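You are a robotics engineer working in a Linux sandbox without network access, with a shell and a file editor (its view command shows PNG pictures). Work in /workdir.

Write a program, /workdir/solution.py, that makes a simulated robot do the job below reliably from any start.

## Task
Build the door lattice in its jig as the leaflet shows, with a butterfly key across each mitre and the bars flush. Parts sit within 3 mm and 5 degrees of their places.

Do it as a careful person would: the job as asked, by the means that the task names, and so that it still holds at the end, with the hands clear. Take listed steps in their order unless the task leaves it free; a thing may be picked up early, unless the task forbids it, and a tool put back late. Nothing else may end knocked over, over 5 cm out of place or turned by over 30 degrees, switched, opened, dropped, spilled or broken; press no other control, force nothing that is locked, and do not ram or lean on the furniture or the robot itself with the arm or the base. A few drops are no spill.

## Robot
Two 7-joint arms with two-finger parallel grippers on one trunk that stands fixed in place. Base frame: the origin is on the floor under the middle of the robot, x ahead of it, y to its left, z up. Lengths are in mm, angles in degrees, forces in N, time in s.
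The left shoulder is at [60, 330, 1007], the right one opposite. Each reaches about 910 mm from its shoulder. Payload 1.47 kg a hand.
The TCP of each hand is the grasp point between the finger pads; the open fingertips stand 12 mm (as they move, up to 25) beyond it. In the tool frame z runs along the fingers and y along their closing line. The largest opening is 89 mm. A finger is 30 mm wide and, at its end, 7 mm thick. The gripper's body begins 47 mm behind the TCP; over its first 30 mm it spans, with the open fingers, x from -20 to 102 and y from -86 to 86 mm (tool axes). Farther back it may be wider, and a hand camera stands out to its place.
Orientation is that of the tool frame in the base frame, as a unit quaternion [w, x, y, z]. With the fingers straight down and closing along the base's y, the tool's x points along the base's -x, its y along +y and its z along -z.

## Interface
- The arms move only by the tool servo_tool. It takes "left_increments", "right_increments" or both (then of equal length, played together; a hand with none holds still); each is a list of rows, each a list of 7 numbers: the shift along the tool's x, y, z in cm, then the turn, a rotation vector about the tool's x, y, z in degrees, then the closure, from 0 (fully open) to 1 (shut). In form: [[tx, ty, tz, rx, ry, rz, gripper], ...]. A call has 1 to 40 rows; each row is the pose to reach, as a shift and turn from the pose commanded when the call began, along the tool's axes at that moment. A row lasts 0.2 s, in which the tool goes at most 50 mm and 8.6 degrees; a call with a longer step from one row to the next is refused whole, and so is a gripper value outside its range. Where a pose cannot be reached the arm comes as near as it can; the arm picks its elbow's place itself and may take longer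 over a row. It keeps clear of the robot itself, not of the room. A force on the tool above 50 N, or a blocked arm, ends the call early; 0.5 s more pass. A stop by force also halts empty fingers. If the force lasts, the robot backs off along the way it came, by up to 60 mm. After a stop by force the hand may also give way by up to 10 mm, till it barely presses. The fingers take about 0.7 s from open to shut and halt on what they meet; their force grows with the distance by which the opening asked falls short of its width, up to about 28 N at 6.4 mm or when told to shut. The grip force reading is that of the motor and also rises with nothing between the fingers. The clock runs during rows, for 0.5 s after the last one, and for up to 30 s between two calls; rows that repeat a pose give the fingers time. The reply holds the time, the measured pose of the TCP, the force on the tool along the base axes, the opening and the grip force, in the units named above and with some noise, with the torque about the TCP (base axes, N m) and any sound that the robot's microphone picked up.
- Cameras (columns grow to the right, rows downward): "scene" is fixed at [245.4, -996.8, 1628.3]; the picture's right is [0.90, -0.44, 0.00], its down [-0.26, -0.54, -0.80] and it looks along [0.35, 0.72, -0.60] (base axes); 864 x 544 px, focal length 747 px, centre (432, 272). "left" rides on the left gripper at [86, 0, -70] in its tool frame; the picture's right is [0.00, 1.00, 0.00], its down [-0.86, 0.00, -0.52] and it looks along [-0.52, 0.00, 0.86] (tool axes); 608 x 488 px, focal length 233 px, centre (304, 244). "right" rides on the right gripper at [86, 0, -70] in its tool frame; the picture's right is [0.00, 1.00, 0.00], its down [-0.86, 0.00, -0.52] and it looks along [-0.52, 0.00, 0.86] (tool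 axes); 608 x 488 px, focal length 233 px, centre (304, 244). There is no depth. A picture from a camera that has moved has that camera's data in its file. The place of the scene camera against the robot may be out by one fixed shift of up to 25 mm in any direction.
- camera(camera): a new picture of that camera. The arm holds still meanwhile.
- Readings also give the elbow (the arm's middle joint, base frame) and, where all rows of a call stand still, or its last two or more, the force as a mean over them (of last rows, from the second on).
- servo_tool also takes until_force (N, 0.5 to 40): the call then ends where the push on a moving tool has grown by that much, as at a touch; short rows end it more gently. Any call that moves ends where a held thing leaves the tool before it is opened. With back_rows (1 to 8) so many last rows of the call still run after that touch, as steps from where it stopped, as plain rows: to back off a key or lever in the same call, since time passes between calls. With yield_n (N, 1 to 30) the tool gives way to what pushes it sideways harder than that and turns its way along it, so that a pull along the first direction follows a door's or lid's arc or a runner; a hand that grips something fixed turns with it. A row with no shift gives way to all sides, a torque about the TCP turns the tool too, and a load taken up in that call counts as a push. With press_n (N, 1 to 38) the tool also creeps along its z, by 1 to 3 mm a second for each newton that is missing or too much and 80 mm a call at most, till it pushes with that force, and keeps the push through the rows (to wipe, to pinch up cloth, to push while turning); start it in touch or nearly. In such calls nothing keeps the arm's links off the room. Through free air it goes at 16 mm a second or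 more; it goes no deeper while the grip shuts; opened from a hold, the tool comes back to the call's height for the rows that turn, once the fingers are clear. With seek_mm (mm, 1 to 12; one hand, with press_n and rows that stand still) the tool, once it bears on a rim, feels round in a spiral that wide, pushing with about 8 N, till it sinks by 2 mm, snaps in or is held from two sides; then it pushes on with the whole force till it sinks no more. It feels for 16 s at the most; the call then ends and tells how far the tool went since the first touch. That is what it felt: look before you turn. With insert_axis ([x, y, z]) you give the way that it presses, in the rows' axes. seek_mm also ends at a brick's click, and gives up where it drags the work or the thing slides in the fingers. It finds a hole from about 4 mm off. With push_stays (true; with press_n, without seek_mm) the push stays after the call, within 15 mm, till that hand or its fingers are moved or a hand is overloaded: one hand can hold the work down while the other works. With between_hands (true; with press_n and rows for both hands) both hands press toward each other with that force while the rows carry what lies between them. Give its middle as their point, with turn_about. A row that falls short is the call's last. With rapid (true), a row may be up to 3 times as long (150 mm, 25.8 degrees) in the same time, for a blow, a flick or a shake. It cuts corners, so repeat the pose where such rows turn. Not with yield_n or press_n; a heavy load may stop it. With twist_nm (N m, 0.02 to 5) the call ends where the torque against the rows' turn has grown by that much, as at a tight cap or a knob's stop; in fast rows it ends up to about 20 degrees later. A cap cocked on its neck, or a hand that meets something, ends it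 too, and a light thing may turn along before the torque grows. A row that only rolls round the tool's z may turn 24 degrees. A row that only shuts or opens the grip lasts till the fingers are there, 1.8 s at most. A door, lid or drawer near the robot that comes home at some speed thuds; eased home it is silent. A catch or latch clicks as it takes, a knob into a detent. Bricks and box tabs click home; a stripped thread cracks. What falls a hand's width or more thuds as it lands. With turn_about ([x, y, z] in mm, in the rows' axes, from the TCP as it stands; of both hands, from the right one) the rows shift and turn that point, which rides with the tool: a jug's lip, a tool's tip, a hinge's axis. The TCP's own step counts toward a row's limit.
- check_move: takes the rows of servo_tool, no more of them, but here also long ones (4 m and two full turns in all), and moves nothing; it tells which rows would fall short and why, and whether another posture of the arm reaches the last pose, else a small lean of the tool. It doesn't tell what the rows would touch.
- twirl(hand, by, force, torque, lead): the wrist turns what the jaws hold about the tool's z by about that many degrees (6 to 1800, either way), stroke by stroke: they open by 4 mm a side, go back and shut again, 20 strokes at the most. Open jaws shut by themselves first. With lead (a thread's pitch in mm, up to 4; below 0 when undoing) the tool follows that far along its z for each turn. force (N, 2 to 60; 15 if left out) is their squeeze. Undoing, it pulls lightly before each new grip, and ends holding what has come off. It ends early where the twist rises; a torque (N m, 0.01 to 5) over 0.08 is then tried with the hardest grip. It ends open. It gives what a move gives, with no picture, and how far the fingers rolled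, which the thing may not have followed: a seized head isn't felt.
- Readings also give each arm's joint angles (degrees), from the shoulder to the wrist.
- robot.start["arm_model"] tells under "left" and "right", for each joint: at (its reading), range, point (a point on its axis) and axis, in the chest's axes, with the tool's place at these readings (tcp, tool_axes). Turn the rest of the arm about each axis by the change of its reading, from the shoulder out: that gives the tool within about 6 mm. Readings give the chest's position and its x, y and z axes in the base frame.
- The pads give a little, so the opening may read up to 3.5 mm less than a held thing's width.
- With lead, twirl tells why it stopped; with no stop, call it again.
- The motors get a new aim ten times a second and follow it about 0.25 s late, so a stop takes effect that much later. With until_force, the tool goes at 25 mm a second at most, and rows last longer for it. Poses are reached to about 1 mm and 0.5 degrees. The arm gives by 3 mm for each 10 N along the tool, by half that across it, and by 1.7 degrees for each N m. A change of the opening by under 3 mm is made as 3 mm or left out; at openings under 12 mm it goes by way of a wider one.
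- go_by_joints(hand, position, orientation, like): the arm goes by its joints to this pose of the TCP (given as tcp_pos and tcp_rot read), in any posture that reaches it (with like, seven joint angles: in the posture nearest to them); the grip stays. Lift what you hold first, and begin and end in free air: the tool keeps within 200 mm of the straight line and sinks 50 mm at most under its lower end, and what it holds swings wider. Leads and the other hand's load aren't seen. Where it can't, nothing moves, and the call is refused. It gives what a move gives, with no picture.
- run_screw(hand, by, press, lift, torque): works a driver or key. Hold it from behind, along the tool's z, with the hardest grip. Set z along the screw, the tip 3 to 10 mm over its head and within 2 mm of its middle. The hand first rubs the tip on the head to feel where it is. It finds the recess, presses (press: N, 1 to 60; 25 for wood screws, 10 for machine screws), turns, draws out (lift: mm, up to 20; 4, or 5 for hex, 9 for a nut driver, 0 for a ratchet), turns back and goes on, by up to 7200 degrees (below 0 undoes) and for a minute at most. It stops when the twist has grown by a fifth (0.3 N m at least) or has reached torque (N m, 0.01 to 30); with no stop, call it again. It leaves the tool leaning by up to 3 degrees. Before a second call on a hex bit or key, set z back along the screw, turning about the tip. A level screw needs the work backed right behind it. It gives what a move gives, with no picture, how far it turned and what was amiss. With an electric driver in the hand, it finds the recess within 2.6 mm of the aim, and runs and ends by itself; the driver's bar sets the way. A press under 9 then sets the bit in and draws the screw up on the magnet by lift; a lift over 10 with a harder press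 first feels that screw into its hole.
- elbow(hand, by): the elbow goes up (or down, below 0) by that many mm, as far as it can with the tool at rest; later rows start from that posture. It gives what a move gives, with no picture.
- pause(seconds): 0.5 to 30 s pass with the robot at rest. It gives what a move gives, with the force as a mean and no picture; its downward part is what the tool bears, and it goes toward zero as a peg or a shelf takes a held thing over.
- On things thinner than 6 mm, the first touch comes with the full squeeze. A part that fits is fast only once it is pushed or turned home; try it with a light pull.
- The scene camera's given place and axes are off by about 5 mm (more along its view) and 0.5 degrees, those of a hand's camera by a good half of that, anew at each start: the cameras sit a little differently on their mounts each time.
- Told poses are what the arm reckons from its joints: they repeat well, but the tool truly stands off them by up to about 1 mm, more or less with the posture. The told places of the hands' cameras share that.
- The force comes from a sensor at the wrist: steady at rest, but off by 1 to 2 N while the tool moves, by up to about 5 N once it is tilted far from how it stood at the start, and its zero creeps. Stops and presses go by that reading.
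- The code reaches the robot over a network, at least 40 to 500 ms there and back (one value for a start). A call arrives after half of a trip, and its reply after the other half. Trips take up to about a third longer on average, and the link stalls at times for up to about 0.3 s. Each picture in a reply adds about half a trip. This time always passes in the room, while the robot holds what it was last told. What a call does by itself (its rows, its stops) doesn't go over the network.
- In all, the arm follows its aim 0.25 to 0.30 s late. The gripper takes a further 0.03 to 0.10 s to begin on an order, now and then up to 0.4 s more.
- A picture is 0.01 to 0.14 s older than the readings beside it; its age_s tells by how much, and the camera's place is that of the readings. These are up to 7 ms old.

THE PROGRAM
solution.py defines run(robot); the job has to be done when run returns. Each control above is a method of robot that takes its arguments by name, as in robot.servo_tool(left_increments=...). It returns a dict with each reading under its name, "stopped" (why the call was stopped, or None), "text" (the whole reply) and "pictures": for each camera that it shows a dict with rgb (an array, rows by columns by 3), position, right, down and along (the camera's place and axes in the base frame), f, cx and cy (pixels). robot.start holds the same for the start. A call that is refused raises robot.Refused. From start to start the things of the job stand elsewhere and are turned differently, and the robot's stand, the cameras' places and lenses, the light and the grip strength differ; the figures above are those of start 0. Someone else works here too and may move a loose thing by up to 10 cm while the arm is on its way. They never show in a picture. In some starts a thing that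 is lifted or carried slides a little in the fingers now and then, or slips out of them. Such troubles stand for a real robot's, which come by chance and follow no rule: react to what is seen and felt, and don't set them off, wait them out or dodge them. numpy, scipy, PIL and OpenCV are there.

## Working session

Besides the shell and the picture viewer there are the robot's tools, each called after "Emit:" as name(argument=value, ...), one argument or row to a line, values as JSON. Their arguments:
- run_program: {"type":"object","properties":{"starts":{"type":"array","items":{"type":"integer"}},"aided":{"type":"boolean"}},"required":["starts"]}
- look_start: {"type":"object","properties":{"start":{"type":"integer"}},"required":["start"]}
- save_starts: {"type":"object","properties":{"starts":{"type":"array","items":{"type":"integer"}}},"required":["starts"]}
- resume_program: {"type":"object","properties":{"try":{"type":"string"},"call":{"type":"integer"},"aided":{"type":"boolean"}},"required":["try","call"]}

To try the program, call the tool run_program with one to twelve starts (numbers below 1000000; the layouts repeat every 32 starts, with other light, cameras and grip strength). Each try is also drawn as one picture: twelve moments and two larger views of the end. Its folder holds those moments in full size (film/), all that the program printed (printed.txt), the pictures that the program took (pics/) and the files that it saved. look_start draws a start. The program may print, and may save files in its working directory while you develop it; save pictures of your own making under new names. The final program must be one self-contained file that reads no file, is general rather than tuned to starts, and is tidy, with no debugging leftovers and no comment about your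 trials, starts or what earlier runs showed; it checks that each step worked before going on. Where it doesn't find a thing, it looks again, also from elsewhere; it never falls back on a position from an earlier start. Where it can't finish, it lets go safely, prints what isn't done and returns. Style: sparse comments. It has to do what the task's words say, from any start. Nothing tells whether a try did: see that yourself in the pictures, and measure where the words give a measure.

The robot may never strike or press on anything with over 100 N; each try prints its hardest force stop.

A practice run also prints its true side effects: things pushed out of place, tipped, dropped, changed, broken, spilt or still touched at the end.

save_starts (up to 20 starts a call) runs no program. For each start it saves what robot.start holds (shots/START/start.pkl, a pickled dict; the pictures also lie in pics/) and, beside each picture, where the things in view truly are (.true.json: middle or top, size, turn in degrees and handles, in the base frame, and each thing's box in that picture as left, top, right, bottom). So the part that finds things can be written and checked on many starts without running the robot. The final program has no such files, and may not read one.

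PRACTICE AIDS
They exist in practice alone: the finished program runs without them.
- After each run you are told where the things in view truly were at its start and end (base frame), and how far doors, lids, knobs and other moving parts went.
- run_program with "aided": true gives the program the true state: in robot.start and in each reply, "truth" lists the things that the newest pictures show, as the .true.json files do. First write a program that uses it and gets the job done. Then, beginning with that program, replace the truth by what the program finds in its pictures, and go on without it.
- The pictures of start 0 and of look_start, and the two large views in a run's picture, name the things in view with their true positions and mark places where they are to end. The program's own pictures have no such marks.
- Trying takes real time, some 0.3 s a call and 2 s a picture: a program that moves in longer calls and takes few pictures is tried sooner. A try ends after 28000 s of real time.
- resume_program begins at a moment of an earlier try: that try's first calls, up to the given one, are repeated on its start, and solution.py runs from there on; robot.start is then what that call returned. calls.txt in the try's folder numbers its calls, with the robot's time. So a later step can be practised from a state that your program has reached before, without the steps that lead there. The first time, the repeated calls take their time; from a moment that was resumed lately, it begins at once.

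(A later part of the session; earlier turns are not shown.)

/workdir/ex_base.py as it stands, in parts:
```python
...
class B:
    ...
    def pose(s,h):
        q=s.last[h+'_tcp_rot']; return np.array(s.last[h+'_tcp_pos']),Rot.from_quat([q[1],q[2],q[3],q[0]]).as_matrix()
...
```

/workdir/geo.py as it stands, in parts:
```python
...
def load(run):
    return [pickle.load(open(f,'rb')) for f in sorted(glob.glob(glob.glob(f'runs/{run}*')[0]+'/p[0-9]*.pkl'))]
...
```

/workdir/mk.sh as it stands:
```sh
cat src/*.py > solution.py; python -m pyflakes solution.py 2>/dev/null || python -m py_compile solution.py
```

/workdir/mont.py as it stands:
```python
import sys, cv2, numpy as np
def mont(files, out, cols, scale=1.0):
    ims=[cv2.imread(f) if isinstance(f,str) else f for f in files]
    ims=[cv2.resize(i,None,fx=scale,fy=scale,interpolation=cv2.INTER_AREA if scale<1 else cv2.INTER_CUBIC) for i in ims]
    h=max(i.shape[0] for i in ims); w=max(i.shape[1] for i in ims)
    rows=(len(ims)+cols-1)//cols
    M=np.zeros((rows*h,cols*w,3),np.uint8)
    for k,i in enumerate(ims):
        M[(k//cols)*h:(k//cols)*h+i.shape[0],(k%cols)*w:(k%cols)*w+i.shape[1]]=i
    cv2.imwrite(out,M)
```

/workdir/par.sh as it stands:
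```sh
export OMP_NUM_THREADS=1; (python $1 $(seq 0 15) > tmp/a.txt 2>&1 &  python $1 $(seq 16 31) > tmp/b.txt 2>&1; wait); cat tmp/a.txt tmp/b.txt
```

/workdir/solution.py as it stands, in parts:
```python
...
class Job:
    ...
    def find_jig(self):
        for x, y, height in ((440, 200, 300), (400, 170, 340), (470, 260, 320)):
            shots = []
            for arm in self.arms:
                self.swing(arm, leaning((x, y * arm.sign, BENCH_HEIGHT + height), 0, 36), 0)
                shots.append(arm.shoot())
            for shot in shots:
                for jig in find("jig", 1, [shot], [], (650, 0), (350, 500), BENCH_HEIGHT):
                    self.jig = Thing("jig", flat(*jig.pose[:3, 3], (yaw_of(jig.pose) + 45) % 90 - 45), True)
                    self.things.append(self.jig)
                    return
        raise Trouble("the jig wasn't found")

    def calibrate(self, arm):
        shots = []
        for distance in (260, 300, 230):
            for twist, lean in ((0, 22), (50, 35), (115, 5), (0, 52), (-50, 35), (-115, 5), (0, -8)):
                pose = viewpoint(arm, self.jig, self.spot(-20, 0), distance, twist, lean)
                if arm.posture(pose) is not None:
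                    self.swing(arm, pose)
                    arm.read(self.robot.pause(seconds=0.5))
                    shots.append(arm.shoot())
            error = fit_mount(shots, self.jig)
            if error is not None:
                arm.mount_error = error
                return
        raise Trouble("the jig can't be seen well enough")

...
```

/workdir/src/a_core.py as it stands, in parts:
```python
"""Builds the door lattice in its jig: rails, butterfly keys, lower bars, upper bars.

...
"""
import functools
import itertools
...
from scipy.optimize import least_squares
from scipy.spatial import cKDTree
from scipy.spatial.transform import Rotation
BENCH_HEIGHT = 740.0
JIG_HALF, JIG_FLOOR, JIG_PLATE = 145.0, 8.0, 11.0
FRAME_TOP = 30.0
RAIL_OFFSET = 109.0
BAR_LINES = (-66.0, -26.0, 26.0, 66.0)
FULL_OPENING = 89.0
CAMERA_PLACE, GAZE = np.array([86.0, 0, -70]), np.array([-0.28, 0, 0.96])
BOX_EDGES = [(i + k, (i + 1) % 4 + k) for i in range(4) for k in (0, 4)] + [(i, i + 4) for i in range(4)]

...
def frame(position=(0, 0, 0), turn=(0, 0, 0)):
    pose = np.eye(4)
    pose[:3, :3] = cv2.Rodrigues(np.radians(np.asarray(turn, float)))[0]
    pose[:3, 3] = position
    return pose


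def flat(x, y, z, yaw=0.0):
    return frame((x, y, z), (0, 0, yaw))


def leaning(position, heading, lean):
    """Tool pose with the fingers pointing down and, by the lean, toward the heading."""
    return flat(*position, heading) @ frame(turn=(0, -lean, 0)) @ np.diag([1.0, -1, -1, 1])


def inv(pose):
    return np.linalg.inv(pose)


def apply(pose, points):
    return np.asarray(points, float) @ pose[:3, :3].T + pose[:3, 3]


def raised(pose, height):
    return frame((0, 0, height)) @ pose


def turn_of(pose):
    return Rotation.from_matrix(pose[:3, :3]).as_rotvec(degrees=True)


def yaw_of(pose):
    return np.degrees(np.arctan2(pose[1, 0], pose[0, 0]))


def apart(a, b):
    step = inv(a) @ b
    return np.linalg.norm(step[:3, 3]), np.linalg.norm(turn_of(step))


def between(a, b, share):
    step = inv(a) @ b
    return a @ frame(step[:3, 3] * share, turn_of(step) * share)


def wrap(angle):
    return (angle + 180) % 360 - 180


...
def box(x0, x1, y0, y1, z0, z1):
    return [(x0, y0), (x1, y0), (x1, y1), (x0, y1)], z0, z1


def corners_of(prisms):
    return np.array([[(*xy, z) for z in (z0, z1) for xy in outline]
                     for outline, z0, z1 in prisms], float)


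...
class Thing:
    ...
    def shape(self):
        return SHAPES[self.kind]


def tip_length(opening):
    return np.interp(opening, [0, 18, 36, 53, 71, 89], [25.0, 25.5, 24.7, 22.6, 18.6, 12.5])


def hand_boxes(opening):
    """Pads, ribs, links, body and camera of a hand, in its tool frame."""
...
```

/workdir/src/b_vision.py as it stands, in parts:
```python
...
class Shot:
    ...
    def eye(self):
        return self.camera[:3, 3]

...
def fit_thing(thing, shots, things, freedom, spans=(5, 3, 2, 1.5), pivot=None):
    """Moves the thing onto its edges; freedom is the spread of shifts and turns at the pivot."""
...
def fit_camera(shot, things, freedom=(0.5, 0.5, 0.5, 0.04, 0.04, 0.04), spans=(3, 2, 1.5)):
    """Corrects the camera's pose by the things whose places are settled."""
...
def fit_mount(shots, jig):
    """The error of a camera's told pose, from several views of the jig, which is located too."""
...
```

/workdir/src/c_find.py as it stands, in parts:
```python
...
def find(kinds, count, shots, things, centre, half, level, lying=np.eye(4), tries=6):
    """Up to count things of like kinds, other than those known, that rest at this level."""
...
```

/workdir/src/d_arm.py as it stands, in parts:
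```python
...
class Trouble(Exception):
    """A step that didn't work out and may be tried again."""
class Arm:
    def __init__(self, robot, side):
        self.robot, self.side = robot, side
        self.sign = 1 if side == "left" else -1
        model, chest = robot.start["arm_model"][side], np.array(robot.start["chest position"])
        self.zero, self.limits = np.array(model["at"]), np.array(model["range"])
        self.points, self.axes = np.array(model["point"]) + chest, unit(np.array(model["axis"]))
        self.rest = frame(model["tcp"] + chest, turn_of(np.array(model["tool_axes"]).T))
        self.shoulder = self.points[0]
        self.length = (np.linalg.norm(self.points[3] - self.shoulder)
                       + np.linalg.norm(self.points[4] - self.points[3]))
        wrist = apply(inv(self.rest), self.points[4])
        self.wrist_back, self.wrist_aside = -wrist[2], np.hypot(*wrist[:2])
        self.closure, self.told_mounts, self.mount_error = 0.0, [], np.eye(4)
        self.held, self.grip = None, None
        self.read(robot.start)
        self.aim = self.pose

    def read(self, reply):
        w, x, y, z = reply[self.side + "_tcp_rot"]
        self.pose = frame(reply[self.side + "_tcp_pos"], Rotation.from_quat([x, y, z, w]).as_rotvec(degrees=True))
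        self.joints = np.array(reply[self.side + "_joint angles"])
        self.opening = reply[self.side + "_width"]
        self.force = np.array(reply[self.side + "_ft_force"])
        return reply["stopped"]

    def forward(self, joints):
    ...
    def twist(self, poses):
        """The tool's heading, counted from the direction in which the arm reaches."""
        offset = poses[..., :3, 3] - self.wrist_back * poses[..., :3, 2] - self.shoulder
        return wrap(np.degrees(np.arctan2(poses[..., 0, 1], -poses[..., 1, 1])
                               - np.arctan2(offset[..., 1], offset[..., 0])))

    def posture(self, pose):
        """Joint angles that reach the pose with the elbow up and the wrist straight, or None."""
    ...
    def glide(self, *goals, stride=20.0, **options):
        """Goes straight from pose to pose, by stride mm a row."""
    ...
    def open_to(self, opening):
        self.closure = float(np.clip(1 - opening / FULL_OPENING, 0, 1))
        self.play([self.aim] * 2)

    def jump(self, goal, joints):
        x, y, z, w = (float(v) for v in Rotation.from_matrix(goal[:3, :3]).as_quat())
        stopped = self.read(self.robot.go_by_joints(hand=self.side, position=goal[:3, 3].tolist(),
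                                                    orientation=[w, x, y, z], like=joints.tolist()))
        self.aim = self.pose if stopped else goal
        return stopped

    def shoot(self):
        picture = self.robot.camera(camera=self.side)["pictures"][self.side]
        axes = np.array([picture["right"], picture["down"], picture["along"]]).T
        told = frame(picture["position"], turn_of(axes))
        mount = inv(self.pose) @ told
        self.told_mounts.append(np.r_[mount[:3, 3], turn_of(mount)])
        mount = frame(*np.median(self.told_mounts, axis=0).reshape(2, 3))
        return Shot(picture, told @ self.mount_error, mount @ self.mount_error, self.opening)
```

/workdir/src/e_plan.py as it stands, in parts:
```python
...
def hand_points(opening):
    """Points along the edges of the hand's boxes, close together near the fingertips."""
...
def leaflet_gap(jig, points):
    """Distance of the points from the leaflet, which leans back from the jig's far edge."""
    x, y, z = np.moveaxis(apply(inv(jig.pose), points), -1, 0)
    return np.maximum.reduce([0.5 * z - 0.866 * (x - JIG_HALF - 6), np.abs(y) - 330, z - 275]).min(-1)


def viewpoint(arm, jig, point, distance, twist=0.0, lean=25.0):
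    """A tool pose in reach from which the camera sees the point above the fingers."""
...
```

```bash
cd /workdir && cat >> src/e_plan.py <<'EOF'


class Relief:
    """Heights of the known things around a point, also grown sideways by several margins."""

    MARGINS, CELL, HALF = (0.5, 1.0, 1.5, 2.5, 4.0, 6.0), 0.5, 170

    def __init__(self, jig, things, centre):
        self.jig, self.origin = jig, np.asarray(centre[:2]) - self.HALF
        size = int(2 * self.HALF / self.CELL)
        self.heights = np.full((size, size), jig.pose[2, 3], np.float32)
        prisms = [corners for thing in things for corners in apply(thing.pose, thing.shape.corners)]
        prisms += list(apply(jig.pose, corners_of([box(-91, 91, -91, 91, 0, JIG_PLATE)])))
        cells = np.indices((size, size)).transpose(1, 2, 0) * self.CELL + self.origin
        for corners in prisms:
            low, high = self.index(corners.min(0) - 1), self.index(corners.max(0) + 1)
            window = np.s_[low[0]:high[0], low[1]:high[1]]
            sides = ConvexHull(corners[:, :2]).equations
            inside = (cells[window] @ sides[:, :2].T + sides[:, 2] < 0.01).all(2)
            self.heights[window] = np.maximum(self.heights[window], inside * corners[:, 2].max())

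    def index(self, points):
        index = np.rint((points[..., :2] - self.origin) / self.CELL).astype(int).clip(0, len(self.heights) - 1)
        return index[..., 0], index[..., 1]

    @functools.cached_property
    def grown(self):
        kernels = [cv2.getStructuringElement(cv2.MORPH_ELLIPSE, (int(2 * m / self.CELL) + 1,) * 2) for m in self.MARGINS]
        return np.dstack([cv2.dilate(self.heights, kernel) for kernel in kernels])

    def clearance(self, tool, opening):
        points = apply(tool, hand_points(opening))
        if leaflet_gap(self.jig, points) < 3:
            return 0.0
        points = points[points[:, 2] < self.jig.pose[2, 3] + 60]
        free = (self.grown[self.index(points)] + 0.9 < points[:, 2:]).all(0)
        return max(itertools.compress(self.MARGINS, free), default=0.0)


class Grip:
    """A way to hold a part; the toe lies between the lowest corners of the two pads."""

    def __init__(self, toe, heading, lean, width, spares, cost):
        self.pose = leaning(toe, heading, lean) @ frame((15 * np.sign(lean), 0, -tip_length(width)))
        self.width, self.openings, self.cost = width, [width + spare for spare in spares], cost
        self.note = (np.round(toe, 1), heading, lean, width)  # DBG


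def grips_across(width, top, toe_heights, offsets):
    for (toe, extra), offset, heading, lean in itertools.product(toe_heights, offsets, (0, 180), (10, 20, 30, 40)):
        slope = np.tan(np.radians(lean))
        back = (min((top - toe) / slope, 28) - (top - toe) * slope) / 2 * np.cos(np.radians(heading))
        yield Grip((offset - back, 0, toe), heading, lean, width, (4.6, 8.6, 13),
                   extra + abs(offset) / 30 + abs(lean - 21) / 20)


def rail_grips():
    yield from grips_across(32, 22, ((5, 0), (10, 0.5), (15, 3)), (0, 25, -25, 50, -50))
    for (offset, width), lean in itertools.product(((0, 43.3), (46, 31.3), (-46, 31.3)), (14, 18, 22, 26)):
        toe = (offset, 11.2 + 30 * np.cos(np.radians(lean)), 4.3)
        yield Grip(toe, -90, lean, width, (2.0,), 1 + abs(offset) / 40 + lean / 10)


def bar_grips(notches_up):
    yield from grips_across(8, 18, ((6.8, 0), (11.5, 2)), (0, 46, -46))
    for (offset, width), side, lean in itertools.product(((0, 42.9), (46, 30.9), (-46, 30.9)), (1, -1), (15, 25, 35, 45)):
        if notches_up:
            yield Grip((offset, -2 * side, 10.3), 90 * side, lean, width, (2.4,), 1 + abs(offset) / 40 + lean / 25)


def key_grips():
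    for side, lean in itertools.product((1, -1), (10, 20, 30, 40)):
        for toe, extra in ((5.0, 0), (9.5, 1)):
            yield Grip((0, -7 * side, toe), 90 * side, lean, 27.7, (4.6, 8.6, 13), extra + abs(lean - 16) / 12)
            yield Grip((-14.5 * side, 0, toe), 90 - 90 * side, lean, 15.6, (4.6, 8.6, 13), extra + 2.5 + lean / 30)


GRIPS = {"rail": list(rail_grips()), "key": list(key_grips()),
         "lower bar": list(bar_grips(True)), "upper bar": list(bar_grips(False))}


def strain(arm, tool):
    """How awkward this tool pose is for the arm."""
    slack = min(arm.slack(tool), arm.slack(raised(tool, 50)))
    twist = abs(arm.twist(tool))
    return np.inf if slack < 10 or twist > 150 else 40 / slack + (twist / 110) ** 2 + max(0, slack - 400) / 60


def holds(jig, things, arms, kind, pose, picking):
    """Cost, tool pose and opening for each arm and grip that can hold a part at this pose."""
    relief, options = Relief(jig, things + [Thing(kind, pose)], pose[:3, 3]), {}
    for grip in GRIPS[kind]:
        tool = pose @ grip.pose
        costs = [strain(arm, tool) for arm in arms]
        if min(costs) < np.inf:
            gap, opening = max((relief.clearance(tool, o), -o) for o in grip.openings[:3 if picking else 1])
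            for arm, cost in zip(arms, costs):
                if gap and cost < np.inf:
                    options[arm, grip] = cost + (3 if picking else 0.5) / gap, tool, -opening
    return options


Plan = collections.namedtuple("Plan", "cost part goal arm grip opening")


def best_plan(part, takes, goal, gives):
    """The easiest arm and grip that serve both for taking the part and for putting it at the goal."""
    shared = [(takes[way][0] + gives[way][0] + way[1].cost, *way) for way in takes if way in gives]
    for cost, arm, grip in sorted(shared, key=lambda way: way[0])[:6]:
        if all(arm.posture(side[arm, grip][1]) is not None for side in (takes, gives)):
            return Plan(cost, part, goal, arm, grip, takes[arm, grip][2])
    return None


def lattice_places():
    """Name, kind and pose in the jig of every part, in the order of the leaflet."""
    sides = (("near", -90), ("right", 0), ("far", 90), ("left", 180))
    for name, yaw in sides:
        yield f"{name} rail", "rail", flat(0, 0, JIG_FLOOR, yaw) @ flat(0, -RAIL_OFFSET, 0)
    for (near, x), (side, y) in itertools.product((("far", 1), ("near", -1)), (("left", 1), ("right", -1))):
        yield f"{near} {side} key", "key", flat(x * RAIL_OFFSET, y * RAIL_OFFSET, FRAME_TOP - 8, -45 * x * y)
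    for number, line in enumerate(BAR_LINES, 1):
        yield f"lower bar {number}", "lower bar", flat(-line, 0, FRAME_TOP - 18, 90)
    for number, line in enumerate(BAR_LINES, 1):
        yield f"upper bar {number}", "upper bar", flat(0, -line, FRAME_TOP - 18)
EOF
sed -i 's/^from scipy.spatial import cKDTree/from scipy.spatial import ConvexHull, cKDTree/; s/^import functools/import collections\nimport functools/' src/a_core.py
cat >> off.py <<'EOF'
class FakeRobot:
    start=pickle.load(open('shots/0/start.pkl','rb'))
def scene_data(n): return [Thing(k,p) for k,p in pickle.load(open(f'tmp/scene{n}.pkl','rb'))]
EOF
cat > t3.py <<'EOF'
from off import *
arms=[Arm(FakeRobot,s) for s in ('left','right')]
for n in map(int,sys.argv[1:]):
    T=scene_data(n); jig=T[0]; t=time.time(); out=[]
    for name,kind,pl in lattice_places():
        goal=jig.pose@pl; plans=[]
        goals=[goal]+[goal@flat(0,0,0,180)]*(kind!='rail')
        gives=[holds(jig,T,arms,kind,g,False) for g in goals]
        parts=[p for p in T if p.kind==kind and not p.settled]; nt=0
        for p in parts:
            takes=holds(jig,[o for o in T if o is not p],arms,kind,p.pose,True); nt+=bool(takes)
            plans+=[best_plan(p,takes,g,gv) for g,gv in zip(goals,gives)]
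        plans=[p for p in plans if p]
        if not plans:
            out.append(f'[{name}: NONE parts{len(parts)} takes{nt} gives{sum(map(len,gives))}]')
            if parts: parts[0].pose=goal; parts[0].settled=True
            continue
        b=min(plans,key=lambda p:p.cost); b.part.pose=b.goal; b.part.settled=True
        out.append(f'{b.arm.side[0].upper()}{b.grip.width:.0f}/{b.grip.note[2]}:{b.cost:.0f}')
    print(n,jig.pose[:2,3].round(),' '.join(out),f'{time.time()-t:.0f}s',flush=True)
EOF
sh par.sh t3.py
```

```text
0 [721.  80.] L32/20:2 L32/30:3 L43/26:13 L32/20:1 L16/40:7 R16/40:7 R16/20:6 R28/30:4 L43/25:10 L8/40:6 R8/30:3 R8/20:2 R8/40:4 R8/40:3 R8/30:2 R8/20:2 5s
1 [670.  30.] L32/20:2 L43/14:12 [far rail: NONE parts1 takes1 gives19] [left rail: NONE parts0 takes0 gives116] L28/30:5 L28/40:6 R28/20:5 R28/20:3 L8/40:4 R8/30:3 R8/20:2 R8/20:2 R8/20:2 R8/20:2 R8/20:2 R8/20:1 5s
2 [621. 129.] L32/20:2 L43/14:11 L32/20:3 L32/20:1 L28/20:3 L28/20:3 L28/20:3 R28/20:3 L8/20:3 L8/20:3 R8/20:2 R8/20:2 R8/30:3 R8/20:2 R8/20:2 R8/20:1 6s
3 [670.  30.] L32/20:2 L32/20:2 L43/18:12 L32/20:2 L28/30:5 L28/40:6 R28/20:5 R28/30:4 R8/40:5 R8/30:3 R8/20:2 R8/20:2 R8/20:2 R8/20:2 R8/20:2 R8/20:1 5s
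4 [721.  29.] L32/20:2 L32/30:3 L43/26:14 L32/20:2 L16/40:7 R16/40:7 L28/40:5 R28/20:3 R43/45:9 R8/40:6 R8/30:3 R8/20:2 R8/40:3 R8/30:2 R8/20:2 R8/20:2 5s
5 [621. -20.] L32/20:2 R32/10:8 L32/20:6 L32/20:1 L28/20:4 R28/20:4 L28/30:4 R28/20:3 R8/20:2 R8/20:2 R8/20:2 R8/20:2 R8/20:2 R8/20:2 R8/20:2 R8/20:1 5s
6 [720. -69.] L32/20:2 L32/40:5 [far rail: NONE parts2 takes2 gives7] L32/20:2 L16/40:7 R16/30:7 R28/20:4 R28/20:3 R43/25:8 R8/30:4 R8/20:2 R8/20:2 R8/20:2 R8/20:2 R8/20:2 R8/20:2 5s
7 [671. -21.] L32/20:2 L32/30:3 L43/22:13 L32/20:1 R28/40:5 R28/30:5 L28/20:3 R28/20:3 R8/30:4 R8/20:2 R8/20:2 R8/20:4 R8/20:2 R8/20:2 R8/20:2 R8/20:1 6s
8 [671.  29.] L32/20:2 L43/14:12 L43/18:12 L32/20:1 L28/30:5 L28/40:5 L28/20:4 R28/20:2 R8/40:5 R8/30:3 R8/20:2 R8/20:2 R8/20:2 R8/20:2 R8/20:2 R8/20:1 5s
9 [621.  80.] L32/20:2 L32/20:4 L32/20:3 L32/20:2 L28/20:3 L28/20:4 R28/20:4 R28/10:3 R8/30:3 R8/20:2 R8/20:2 R8/20:4 R8/20:2 R8/20:2 R8/20:2 R8/20:1 6s
10 [671.  80.] L32/20:2 L32/20:2 L43/14:11 L43/14:13 L28/20:5 L28/30:6 R16/20:6 R28/20:3 L8/40:4 R8/40:4 R8/20:2 L8/20:3 R8/30:3 R8/20:2 R8/20:2 R8/20:2 5s
11 [620. -20.] L32/20:2 L32/20:2 L32/20:6 L32/20:1 L28/20:4 R28/20:4 R28/10:4 R28/40:5 R8/20:2 R8/20:2 R8/20:2 R8/20:2 R8/20:2 R8/20:2 R8/20:2 R8/20:1 6s
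12 [621.  30.] L32/20:2 L32/20:2 L32/20:4 L32/20:1 L28/20:4 R28/20:4 R28/20:4 R16/30:7 R8/20:3 R8/20:2 R8/20:2 R8/20:2 R8/20:2 R8/20:1 R8/20:2 R8/20:1 5s
13 [671.  80.] L32/20:2 L32/10:8 L43/14:11 L32/20:3 L28/20:4 L28/30:5 L28/20:3 R28/20:3 L8/30:4 R8/30:3 R8/20:2 R8/20:4 R8/30:3 R8/20:2 R8/20:2 R8/20:2 5s
14 [670. -71.] L32/20:2 L32/40:3 R43/14:11 L32/20:1 R28/30:5 R28/20:4 R28/20:4 R28/20:3 R8/30:3 R8/20:2 R8/20:2 R8/20:2 R8/20:2 R8/20:2 R8/20:2 R8/20:1 6s
15 [570. -21.] L32/20:1 L32/10:6 L32/20:3 [left rail: NONE parts0 takes0 gives156] R28/20:3 R28/20:4 L28/10:3 R28/10:3 R8/20:2 R8/20:2 R8/20:2 L8/20:2 R8/20:2 R8/20:2 R8/20:2 R8/20:1 5s
16 [721.  29.] L32/20:2 L43/26:17 L31/26:14 L32/20:2 L16/40:7 R16/40:7 R16/20:6 R28/20:3 R43/45:9 R8/40:6 R8/30:3 R8/20:2 R8/30:3 R8/30:2 R8/20:2 R8/20:2 5s
17 [671. 130.] L32/20:2 L32/20:2 L43/14:11 L43/14:13 L28/20:4 L28/30:5 L28/30:4 R28/20:3 L8/30:4 L8/30:3 R8/30:3 R8/20:2 R8/40:4 R8/30:3 R8/20:2 R8/20:2 5s
18 [721.  30.] L32/20:2 L32/30:3 L43/26:14 L32/20:2 L16/40:8 R16/40:7 L28/30:4 R28/20:3 R43/45:9 L8/40:4 R8/30:3 R8/20:2 R8/30:3 R8/30:2 R8/20:2 R8/20:2 5s
19 [672. -19.] L32/20:2 L31/14:13 L43/22:13 L32/20:2 R28/40:5 R28/30:5 R28/20:4 R28/30:5 R8/30:4 R8/20:2 R8/20:2 R8/20:2 R8/20:2 R8/20:2 R8/20:2 R8/20:1 5s
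20 [721.  80.] L32/20:2 L32/20:2 L43/26:13 L32/20:1 L28/40:6 L28/40:7 L28/20:5 R28/20:3 L31/45:9 L8/40:5 R8/30:3 R8/20:3 R8/40:4 R8/40:3 R8/30:2 R8/20:2 5s
21 [669. -19.] L32/20:2 L32/30:2 L43/22:12 L32/20:2 R28/40:5 R28/30:5 R28/20:4 R28/20:4 R8/30:4 R8/20:3 R8/20:2 R8/20:4 R8/20:2 R8/20:2 R8/20:2 R8/20:1 5s
22 [671.  78.] L32/20:2 L32/20:2 L43/14:11 [left rail: NONE parts1 takes1 gives99] L28/20:4 L28/30:5 L28/20:3 R28/20:3 L8/30:4 R8/30:3 R8/20:2 R8/20:2 R8/30:3 R8/20:2 R8/20:2 R8/20:2 5s
23 [670.  79.] R32/20:2 L32/10:8 L43/14:12 [left rail: NONE parts0 takes0 gives99] L28/20:5 L28/30:5 R16/20:6 R28/20:3 L8/30:4 R8/30:3 R8/20:2 R8/20:2 R8/30:3 R8/20:2 R8/20:2 R8/20:2 5s
24 [721. -20.] L32/20:2 [right rail: NONE parts2 takes2 gives91] L31/26:16 [left rail: NONE parts0 takes0 gives105] L16/40:7 R16/40:7 R28/20:4 R28/40:5 R43/35:9 R8/40:5 R8/20:2 R8/20:4 R8/30:2 R8/20:2 R8/20:2 R8/20:2 4s
25 [620.  81.] L32/20:3 L32/10:5 L32/20:3 L32/20:1 L28/20:4 L28/20:4 L28/30:4 R28/20:3 L8/20:2 R8/20:2 R8/20:2 R8/20:2 R8/20:2 R8/20:2 R8/20:2 R8/20:1 5s
26 [720. -20.] L32/20:2 L31/26:14 R43/26:14 L32/20:2 L16/40:7 R16/40:7 R28/20:4 R28/20:3 R43/45:9 R8/40:4 R8/20:2 R8/20:2 R8/30:2 R8/20:2 R8/20:2 [upper bar 4: NONE parts0 takes0 gives62] 5s
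27 [621.  29.] L32/20:2 L32/20:4 L32/20:4 L32/20:1 L28/20:4 R28/20:4 R28/20:4 R28/20:4 L8/20:2 R8/20:2 R8/20:2 L8/20:2 R8/20:2 R8/20:1 R8/20:2 R8/20:1 5s
28 [721.  80.] L32/20:2 L32/20:2 L43/22:13 L43/14:16 L28/40:6 R16/40:7 L28/20:4 R28/20:3 L43/25:10 L8/40:5 R8/30:3 R8/20:2 R8/40:4 R8/40:3 R8/30:2 R8/20:2 5s
29 [722. 130.] L32/20:2 L32/20:2 L43/22:12 L32/20:1 L28/40:6 L28/40:6 L28/20:4 R28/20:3 L43/45:8 L8/40:5 L8/40:4 R8/30:3 R8/40:6 R8/40:4 R8/40:3 R8/30:2 5s
30 [721.  30.] L32/20:2 L43/26:17 L31/26:15 L32/20:2 L16/40:7 R16/40:7 L28/40:5 R28/20:3 R43/45:9 R8/40:6 R8/30:3 R8/20:2 R8/30:3 R8/30:2 R8/20:2 R8/20:2 5s
31 [620.  80.] L32/20:2 L32/20:1 L32/20:3 L31/14:13 L28/20:3 L28/20:4 L28/20:3 R28/20:3 L8/20:2 R8/20:2 R8/20:2 R8/20:2 R8/20:2 R8/20:2 R8/20:2 R8/20:1 5s
```

```bash
cd /workdir && cat > src/f_job.py <<'EOF'


# The job

class Job:
    def __init__(self, robot):
        self.robot = robot
        self.arms = [Arm(robot, side) for side in ("left", "right")]
        self.jig, self.things = None, []

    def spot(self, x, y, z=0.0):
        return apply(self.jig.pose, (x, y, z))

    def others(self, part):
        return [thing for thing in self.things if thing is not part]

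    def loose(self, kind):
        return [thing for thing in self.things if thing.kind == kind and not thing.settled]

    # Moving about

    def park(self, arm):
        goal = leaning((400, 520 * arm.sign, BENCH_HEIGHT + 260), 0, 10)
        if apart(arm.pose, goal)[0] > 20:
            self.rise(arm)
            self.cross(arm, goal)

    def aloft(self, pose):
        return raised(pose, max(0, self.jig.pose[2, 3] + TRAVEL_HEIGHT - pose[2, 3]))

    def rise(self, arm):
        if apart(arm.aim, self.aloft(arm.aim))[0] > 3:
            arm.glide(self.aloft(arm.aim), stride=12)

    def cross(self, arm, goal):
        """Goes over the bench, by way of the front if the leaflet is in the way."""
        if min(leaflet_gap(self.jig, apply(pose, arm.outline())) for pose in arm.sweep(goal)[1:-1]) < 20:
            for pose in (arm.aim, goal):
                back = self.spot(-30, 0)[0] - pose[0, 3]
                if back < -5:
                    arm.swing(frame((back, 0, 0)) @ pose)
        arm.swing(goal)

    def travel(self, arm, goal):
        for other in self.arms:
            if other is not arm:
                self.park(other)
        self.rise(arm)
        self.cross(arm, self.aloft(goal))
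        if apart(arm.aim, goal)[0] > 1 and arm.glide(goal, stride=5, until_force=8):
            raise Trouble("the hand met something")

    # Looking

    def find_jig(self):
        for x, y, height in ((440, 200, 300), (400, 170, 340), (470, 260, 320)):
            shots = []
            for arm in self.arms:
                arm.swing(leaning((x, y * arm.sign, BENCH_HEIGHT + height), 0, 36), 0)
                shots.append(arm.shoot())
            for shot in shots:
                for jig in find(["jig"], 1, [shot], [], (650, 0), (350, 500), BENCH_HEIGHT):
                    self.jig = Thing("jig", flat(*jig.pose[:3, 3], (yaw_of(jig.pose) + 45) % 90 - 45), True)
                    self.things.append(self.jig)
                    return
        raise Trouble("the jig wasn't found")

    def calibrate(self, arm):
        shots = []
        for distance in (260, 300, 230):
            for twist, lean in ((0, 22), (50, 35), (115, 5), (0, 52), (-50, 35), (-115, 5), (0, -8)):
                pose = viewpoint(arm, self.jig, self.spot(-20, 0), distance, twist, lean)
                if arm.posture(pose) is not None:
                    self.travel(arm, pose)
                    shots.append(arm.shoot())
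            error = fit_mount(shots, self.jig)
            if error is not None:
                arm.mount_error = error
                return
        raise Trouble("the jig can't be seen well enough")

    def tour(self, arm, distance=230):
        shots = []
        for x, y, lean in ((-150, 90, 18), (-150, 270, 18), (-150, 450, 18), (110, 460, 36), (90, 280, 33), (50, 90, 25)):
            self.travel(arm, viewpoint(arm, self.jig, self.spot(x, y * arm.sign), distance, lean=lean))
            shots.append(arm.shoot())
        return shots

    def survey(self):
        self.find_jig()
        shots = []
        for arm in self.arms[::-1]:
            self.calibrate(arm)
            shots += self.tour(arm)
        level, T = self.jig.pose[2, 3], self.things
        bench = self.spot(60, 0)[:2], (305, 600), level
        T += find(["rack"], 1, shots, T, *bench)
        T[1].settled = True
        T += find(["rail"], 4, shots, T, *bench)
        T += find(["lower bar", "upper bar"], 8, shots, T, T[1].pose[:2, 3], (115, 130), level + 5, tries=0)
        if len(T) < 14:
            T += find(["lower bar", "upper bar"], 14 - len(T), shots, T, *bench)
        T += find(["key"], 4, shots, T, *bench)

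    def look(self, arm):
        """A picture placed by the settled things, and the shift from true poses to the arm's own."""
        shot = arm.shoot()
        told = shot.tool
        if arm.held:
            arm.held.pose = told @ arm.grip
        fit_camera(shot, self.things)
        arm.drift = told @ inv(shot.tool)
        return shot

    def check_held(self, arm):
        shot, part = self.look(arm), arm.held
        part.pose = shot.tool @ arm.grip
        share = fit_thing(part, [shot], self.things, (3, 0.4, 1.5, 0.4, 3, 0.6), pivot=shot.tool @ frame((0, 0, 20)))
        grip = inv(shot.tool) @ part.pose
        dbg('held', round(share, 2), 'slip', six(inv(arm.grip) @ grip), 'drift', six(inv(shot.tool) @ arm.drift @ shot.tool), 'w', arm.opening, shot=shot, things=self.things)  # DBG
        arm.grip = grip
        return share

    # Handling

    def choose(self, kind, goal):
        goals = [goal] + [goal @ flat(0, 0, 0, 180)] * (kind != "rail")
        gives = [holds(self.jig, self.things, self.arms, kind, pose, False) for pose in goals]
        plans = []
        for part in self.loose(kind):
            takes = holds(self.jig, self.others(part), self.arms, kind, part.pose, True)
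            plans += [best_plan(part, takes, *option) for option in zip(goals, gives)]
        return min(filter(None, plans), key=lambda plan: plan.cost, default=None)

    def take(self, plan):
        arm, part = plan.arm, plan.part
        self.travel(arm, self.aloft(part.pose @ plan.grip.pose))
        arm.open_to(max(plan.opening, 45))
        for height in (24, 0):
            shot = self.look(arm); before = part.pose
            share = fit_thing(part, [shot], self.things, (5, 5, 0.3, 0, 0, 5))
            dbg('seen', round(share, 2), six(inv(before) @ part.pose), 'drift', six(inv(shot.tool) @ arm.drift @ shot.tool), shot=shot, things=self.things)  # DBG
            arm.closure = 1 - plan.opening / FULL_OPENING
            goal = arm.drift @ raised(part.pose, height) @ plan.grip.pose
            stopped = arm.glide(goal, stride=4, until_force=4)
            dbg('down', stopped, six(inv(goal) @ arm.pose), arm.opening, arm.force)  # DBG
        arm.open_to(0)
        dbg('shut', arm.opening, arm.force, six(inv(goal) @ arm.pose))  # DBG
        arm.held, arm.grip = part, inv(plan.grip.pose)
        self.rise(arm)
        self.check_held(arm)

    def put(self, plan):
        arm, part = plan.arm, plan.part
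        entry = {"rail": 22, "key": 8}.get(part.kind, 18)

        def tool(height):
            return arm.drift @ raised(plan.goal, height) @ inv(arm.grip)

        self.travel(arm, tool(entry + 14))
        self.check_held(arm)
        for k in range(8):
            arm.glide(tool(entry + 3), stride=4)
            self.check_held(arm)
            dbg('  error', six(inv(plan.goal) @ part.pose))  # DBG
            stopped = arm.glide(tool(-2.5), stride=2, until_force=5)
            err = six(inv(plan.goal) @ inv(arm.drift) @ arm.pose @ arm.grip)
            dbg('  insert', bool(stopped), err, arm.force)  # DBG
            if err[2] < 4:
                break
        self.check_held(arm)
        dbg('  error', six(inv(plan.goal) @ part.pose))  # DBG
        arm.open_to(plan.grip.openings[0])
        dbg('  open', arm.opening, arm.force)  # DBG
        arm.held = None
        self.rise(arm)
        arm.open_to(70)
        shot = self.look(arm)
        part.pose = plan.goal
        share = fit_thing(part, [shot], self.things, (3, 3, 3, 1, 1, 3))
        dbg('PLACED', round(share, 2), six(inv(plan.goal) @ part.pose), shot=shot, things=self.things)  # DBG
        part.settled = True

    def build(self):
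        for name, kind, place in lattice_places():
            plan = self.choose(kind, self.jig.pose @ place)
            if plan is None:
                print(name, 'no plan')
                continue
            dbg('==', name, plan.arm.side, plan.grip.note, plan.opening, round(plan.cost, 1))  # DBG
            self.take(plan)
            self.put(plan)
EOF
python - <<'EOF'
s=open('/workdir/src/d_arm.py').read()
a=s.index('    def jump('); b=s.index('    def shoot(')
s=s[:a]+'''    def outline(self):
        """Corners of the hand and of what it holds, in the tool frame."""
        corners = corners_of(hand_boxes(self.opening)).reshape(-1, 3)
        return np.vstack([corners, apply(self.grip, self.held.shape.hull)]) if self.held else corners

    def sweep(self, goal):
        """The poses that a move by the joints passes through."""
        joints = self.posture(goal)
        if joints is None:
            raise Trouble("a pose is out of reach")
        return [self.forward(step)[0] for step in np.linspace(self.joints, joints, 11)]

    def swing(self, goal, splits=3):
        """Goes through free air by the joints, in pieces that keep near the straight line."""
        poses = self.sweep(goal)
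        lowest = np.array([apply(pose, self.outline())[:, 2].min() for pose in poses])
        sag = (np.linspace(lowest[0], lowest[-1], len(poses)) - lowest).max()
        bulge = poses[5][:3, 3] - (poses[0][:3, 3] + goal[:3, 3]) / 2
        middle = frame(-bulge) @ poses[5]
        if splits and (sag > 7 or np.linalg.norm(bulge) > 25) and self.posture(middle) is not None:
            self.swing(middle, splits - 1)
            self.swing(goal, splits - 1)
            return
        x, y, z, w = (float(v) for v in Rotation.from_matrix(goal[:3, :3]).as_quat())
        try:
            stopped = self.read(self.robot.go_by_joints(hand=self.side, position=goal[:3, 3].tolist(),
                                                        orientation=[w, x, y, z], like=self.posture(goal).tolist()))
            self.aim = self.pose if stopped else goal
        except self.robot.Refused as e:
            dbg('refused', e, goal[:3, 3])  # DBG
            stopped = self.glide(middle, goal, stride=30)
        if stopped:
            raise Trouble(stopped)

'''+s[b:]
s=s.replace("self.aim = self.pose\n\n    def read","self.aim, self.drift = self.pose, np.eye(4)\n\n    def read")
s=s.replace('''        middle = frame(-bulge) @ poses[5]
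''','''        turned = flat(0, 0, 0, wrap(np.diff([heading_of(pose) for pose in poses])).sum() / 2)
        middle = between(turned @ poses[0], inv(turned) @ goal, 0.5)
        middle[:3, 3] = poses[5][:3, 3] - bulge
''')
s=s.replace('''        return wrap(np.degrees(np.arctan2(poses[..., 0, 1], -poses[..., 1, 1])
                               - np.arctan2(offset[..., 1], offset[..., 0])))''','''        return wrap(heading_of(poses) - np.degrees(np.arctan2(offset[1], offset[0])))''')
open('/workdir/src/d_arm.py','w').write(s)
s=open('/workdir/src/a_core.py').read()
s=s.replace('''def apart(''','''def heading_of(tool):
    return np.degrees(np.arctan2(tool[0, 1], -tool[1, 1]))


def apart(''').replace("FULL_OPENING = 89.0\n","FULL_OPENING = 89.0\nTRAVEL_HEIGHT = 95.0\n")
open('/workdir/src/a_core.py','w').write(s)
EOF
cat > src/z_run.py <<'EOF'


import pickle, time, traceback
np.set_printoptions(precision=2,suppress=True,linewidth=190)
def six(T): return np.r_[T[:3,3],turn_of(T)].round(2)
def pack(s): return dict(rgb=cv2.imencode('.png',s.image.astype(np.uint8))[1],f=s.focal,cx=s.centre[0]+.5,cy=s.centre[1]+.5),s.camera,s.mount,s.opening
class Counted:
    n=0; clock=0
    def __init__(s,r): s.r=r; s.start=r.start; s.Refused=r.Refused
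    def __getattr__(s,k):
        f=getattr(s.r,k)
        def g(**kw):
            Counted.n+=1; o=f(**kw); Counted.clock=o.get('clock',Counted.clock)
            st=o.get('stopped')
            if st and 'as much as was asked' not in st: print(Counted.n,'STOP',st)
            for key in o:
                if 'sound' in key or 'heard' in key: print(Counted.n,'SOUND',key,o[key])
            extra=[l for l in o['text'].splitlines() if l and not l.startswith(('clock','left_','right_','chest','stopped','picture'))]
            if extra and k!='camera': print(Counted.n,'TEXT',extra)
            return o
        return g
def dbg(*a,shot=None,things=None):
    print(Counted.n,*a)
    if shot is not None: pickle.dump((pack(shot),[(t.kind,t.pose,t.settled) for t in things]),open(f's{Counted.n:04d}.pkl','wb'))
def run(robot):
    job=Job(Counted(robot)); job.survey(); print(len(job.things))
    try: job.build()
    except Exception: print(traceback.format_exc())
EOF
sh mk.sh
```

```text
(no output)
```

Emit:
run_program(
  starts=[12,4],
)

```text
start 12: the program ran to its end; ended at 622 s after 463 calls; force stops 0; side effects: none; picture: runs/015_start12/film.png
truly, at the start (base frame, mm): 
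truly, at the end (base frame, mm): mitred side middle [730.0, 30.0, 759.0], turned 90.0 degrees; butterfly key middle [512.0, 139.0, 770.0], turned 45.0 degrees; mitred side middle [512.0, 30.0, 759.0], turned -90.0 degrees; butterfly key middle [731.0, 139.0, 770.0], turned -45.0 degrees; mitred side middle [621.0, 139.0, 759.0], turned 180.0 degrees; butterfly key middle [512.0, -79.0, 770.0], turned 135.0 degrees; mitred side middle [621.0, -79.0, 759.0], turned 0.0 degrees; butterfly key middle [730.0, -79.0, 770.0], turned -135.0 degrees; lattice bar middle [556.0, 30.0, 761.0], turned 90.0 degrees; lattice bar middle [596.0, 30.0, 761.0], turned 90.0 degrees; lattice bar middle [648.0, 30.0, 761.0], turned 90.0 degrees; lattice bar middle [688.0, 30.0, 761.0], turned 90.0 degrees; lattice bar middle [622.0, 56.0, 761.0], turned 0.0 degrees; lattice bar middle [622.0, 96.0, 761.0], turned 0.0 degrees; lattice bar middle [622.0, 4.0, 761.0], turned 0.0 degrees; lattice bar middle [622.0, -36.0, 761.0], turned 0.0 degrees
437 held 0.0 slip [ 0.5  -0.2   0.36 -0.01 -0.97  0.11] drift [ 0.81 -0.91 -0.18 -0.02 -0.07  0.13] w 8.1
437   error [-0.07  0.19  0.46  0.19 -1.09  0.21]
438 TEXT ["right joints allow a turn about the tool's z of: [170.0, -250.0]"]
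438   open 12.3 [ 0.4 -0.3  0.2]
439 TEXT ["right joints allow a turn about the tool's z of: [170.0, -240.0]"]
440 TEXT ["right joints allow a turn about the tool's z of: [170.0, -240.0]"]
441 PLACED 0.62 [-0.36  0.35  4.31 -0.   -0.03  0.05]
441 == upper bar 4 right (array([-12. ,   0. ,   6.8]), 0, 20, 8) 21 1.3
444 TEXT ["right joints allow a turn about the tool's z of: [220.0, -210.0]"]
445 seen 0.88 [-0.08  0.14 -0.03 -0.   -0.    0.09] drift [ 0.15  0.12 -0.31  0.02  0.    0.01]
446 TEXT ["right joints allow a turn about the tool's z of: [230.0, -210.0]"]
446 down None [ 0.02 -0.01  0.31 -0.01 -0.19 -0.19] 21.3 [ 0.5 -0.3  0.3]
447 seen 0.62 [ 0.   -0.24  0.   -0.    0.   -0.19] drift [-0.02  0.23 -0.26  0.01 -0.   -0.  ]
448 TEXT ["right joints allow a turn about the tool's z of: [230.0, -210.0]"]
448 down None [-0.7   0.46  0.37 -0.05 -0.19  0.21] 21.3 [ 0.6 -0.6 -0.1]
449 TEXT ["right joints allow a turn about the tool's z of: [230.0, -210.0]"]
449 shut 8.1 [ 0.2 -0.4  1.3] [ 0.31 -0.14  0.53 -0.05 -0.19  0.21]
450 TEXT ["right joints allow a turn about the tool's z of: [220.0, -210.0]"]
451 held 0.62 slip [-0.91  0.14  0.16  0.01 -1.45 -0.07] drift [ 0.06  0.29 -0.24  0.01  0.    0.  ] w 8.1
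454 TEXT ["right joints allow a turn about the tool's z of: [180.0, -240.0]"]
455 held 0.62 slip [-0.1  -0.11  0.23 -0.   -1.29  0.04] drift [ 0.82 -0.19  0.46 -0.   -0.05  0.12] w 8.1
456 TEXT ["right joints allow a turn about the tool's z of: [180.0, -240.0]"]
457 held 0.62 slip [-0.02 -0.08  0.06  0.   -0.36  0.02] drift [ 0.77 -0.49 -0.04 -0.   -0.04  0.14] w 8.1
457   error [ 0.05  0.13 20.2   0.06 -0.48  0.1 ]
458 TEXT ["right joints allow a turn about the tool's z of: [180.0, -240.0]"]
458   insert True [-0.06 -0.17 -0.35 -0.28 -0.39  0.15] [0.5 0.1 1.2]
459 held 0.0 slip [ 1.07 -0.07  0.76 -0.   -1.82  0.04] drift [ 0.97 -0.19  0.19 -0.04 -0.06  0.11] w 8.1
459   error [ 0.74 -0.01  0.83 -0.13 -2.21  0.1 ]
460 TEXT ["right joints allow a turn about the tool's z of: [180.0, -240.0]"]
460   open 12.3 [ 0.4 -0.3  0.7]
461 TEXT ["right joints allow a turn about the tool's z of: [180.0, -240.0]"]
462 TEXT ["right joints allow a turn about the tool's z of: [180.0, -240.0]"]
463 PLACED 0.62 [-0.61 -0.01  5.2  -0.01 -0.13 -0.01]

start 4: the program ran to its end; ended at 589 s after 460 calls; force stops 0; side effects: none; picture: runs/015_start4/film.png
truly, at the start (base frame, mm): 
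truly, at the end (base frame, mm): mitred side middle [721.0, -79.0, 759.0], turned 0.0 degrees; butterfly key middle [831.0, 139.0, 770.0], turned -45.0 degrees; mitred side middle [612.0, 29.0, 759.0], turned -90.0 degrees; butterfly key middle [613.0, 139.0, 770.0], turned -135.0 degrees; mitred side middle [721.0, 139.0, 759.0], turned -180.0 degrees; butterfly key middle [612.0, -80.0, 770.0], turned -46.0 degrees; mitred side middle [830.0, 30.0, 759.0], turned 90.0 degrees; butterfly key middle [533.0, -340.0, 748.0], turned 141.0 degrees; lattice bar middle [788.0, 30.0, 761.0], turned -90.0 degrees; lattice bar middle [748.0, 30.0, 761.0], turned 90.0 degrees; lattice bar middle [696.0, 30.0, 761.0], turned 90.0 degrees; lattice bar middle [746.0, -259.0, 754.0], turned 0.0 degrees; lattice bar middle [721.0, -36.0, 761.0], turned 0.0 degrees; lattice bar middle [721.0, 4.0, 761.0], turned 0.0 degrees; lattice bar middle [721.0, 96.0, 761.0], turned 0.0 degrees; lattice bar middle [721.0, 56.0, 761.0], turned 0.0 degrees
2  0.01 -0.03 -0.26]
434 == upper bar 4 right (array([-12. ,   0. ,   6.8]), 0, 20, 8) 16.6 1.9
435 TEXT ["right joints allow a turn about the tool's z of: [150.0, -200.0]"]
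439 TEXT ["right joints allow a turn about the tool's z of: [200.0, -210.0]"]
440 seen 0.88 [-0.4   0.28  0.02 -0.    0.    0.04] drift [-0.35 -0.19  0.79 -0.06  0.02 -0.01]
441 TEXT ["right joints allow a turn about the tool's z of: [200.0, -210.0]"]
441 down None [ 0.28 -0.54  0.18  0.31  0.02  0.05] 16.5 [0.  0.1 0.5]
442 seen 1.0 [ 0.08 -0.04 -0.01  0.   -0.   -0.02] drift [-0.3   0.03  0.69 -0.02 -0.   -0.  ]
443 TEXT ["right joints allow a turn about the tool's z of: [210.0, -210.0]"]
443 down None [ 0.51 -0.48 -0.16  0.28  0.04  0.02] 16.5 [0.1 0.  0.6]
444 TEXT ["right joints allow a turn about the tool's z of: [210.0, -210.0]"]
444 shut 8.1 [ 0.3 -0.8  1. ] [ 0.58 -0.28 -0.34  0.28  0.04  0.02]
445 TEXT ["right joints allow a turn about the tool's z of: [200.0, -210.0]"]
446 held 0.62 slip [-1.04  0.09 -0.08  0.02 -0.52 -0.1 ] drift [-0.6  -0.07  1.04 -0.08  0.01 -0.01] w 8.1
448 TEXT ["right joints allow a turn about the tool's z of: [170.0, -230.0]"]
449 held 0.62 slip [-0.32  0.12  0.28  0.03 -1.42 -0.18] drift [-0.14  0.5   0.89 -0.03 -0.03  0.07] w 8.1
450 TEXT ["right joints allow a turn about the tool's z of: [170.0, -230.0]"]
451 held 0.62 slip [-0.02  0.09  0.35  0.02 -0.03 -0.1 ] drift [-0.49  0.72  0.82 -0.03 -0.04  0.05] w 8.1
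451   error [ 0.21  0.64 21.63  0.17 -0.07 -0.18]
452 TEXT ["right joints allow a turn about the tool's z of: [170.0, -230.0]"]
452   insert True [-0.06  0.29 11.06  0.2  -0.31 -0.39] [0.1 0.4 1.1]
453 TEXT ["right joints allow a turn about the tool's z of: [170.0, -230.0]"]
454 held 0.12 slip [ 2.23  0.    1.33  0.01 -4.7   0.12] drift [-0.17  0.63  0.88 -0.02 -0.04  0.06] w 8.1
454   error [ 2.75 -0.13 22.15 -0.12 -4.43  0.27]
455 TEXT ["right joints allow a turn about the tool's z of: [170.0, -220.0]"]
455   insert True [ 0.85  0.1   1.24 -0.01 -0.15  0.28] [-0.2  0.2  1.6]
456 held 0.0 slip [ 0.88 -0.03  0.79  0.01 -1.58 -0.  ] drift [ 0.08  0.4   0.81  0.04 -0.04 -0.03] w 8.1
456   error [ 1.29 -0.14  1.84 -0.03 -1.77  0.2 ]
457 TEXT ["right joints allow a turn about the tool's z of: [170.0, -220.0]"]
457   open 12.4 [0.1 0.1 0.4]
458 TEXT ["right joints allow a turn about the tool's z of: [170.0, -220.0]"]
459 TEXT ["right joints allow a turn about the tool's z of: [170.0, -220.0]"]
460 PLACED 0.62 [-0.69 -0.14  4.15  0.01 -0.27  0.39]
```

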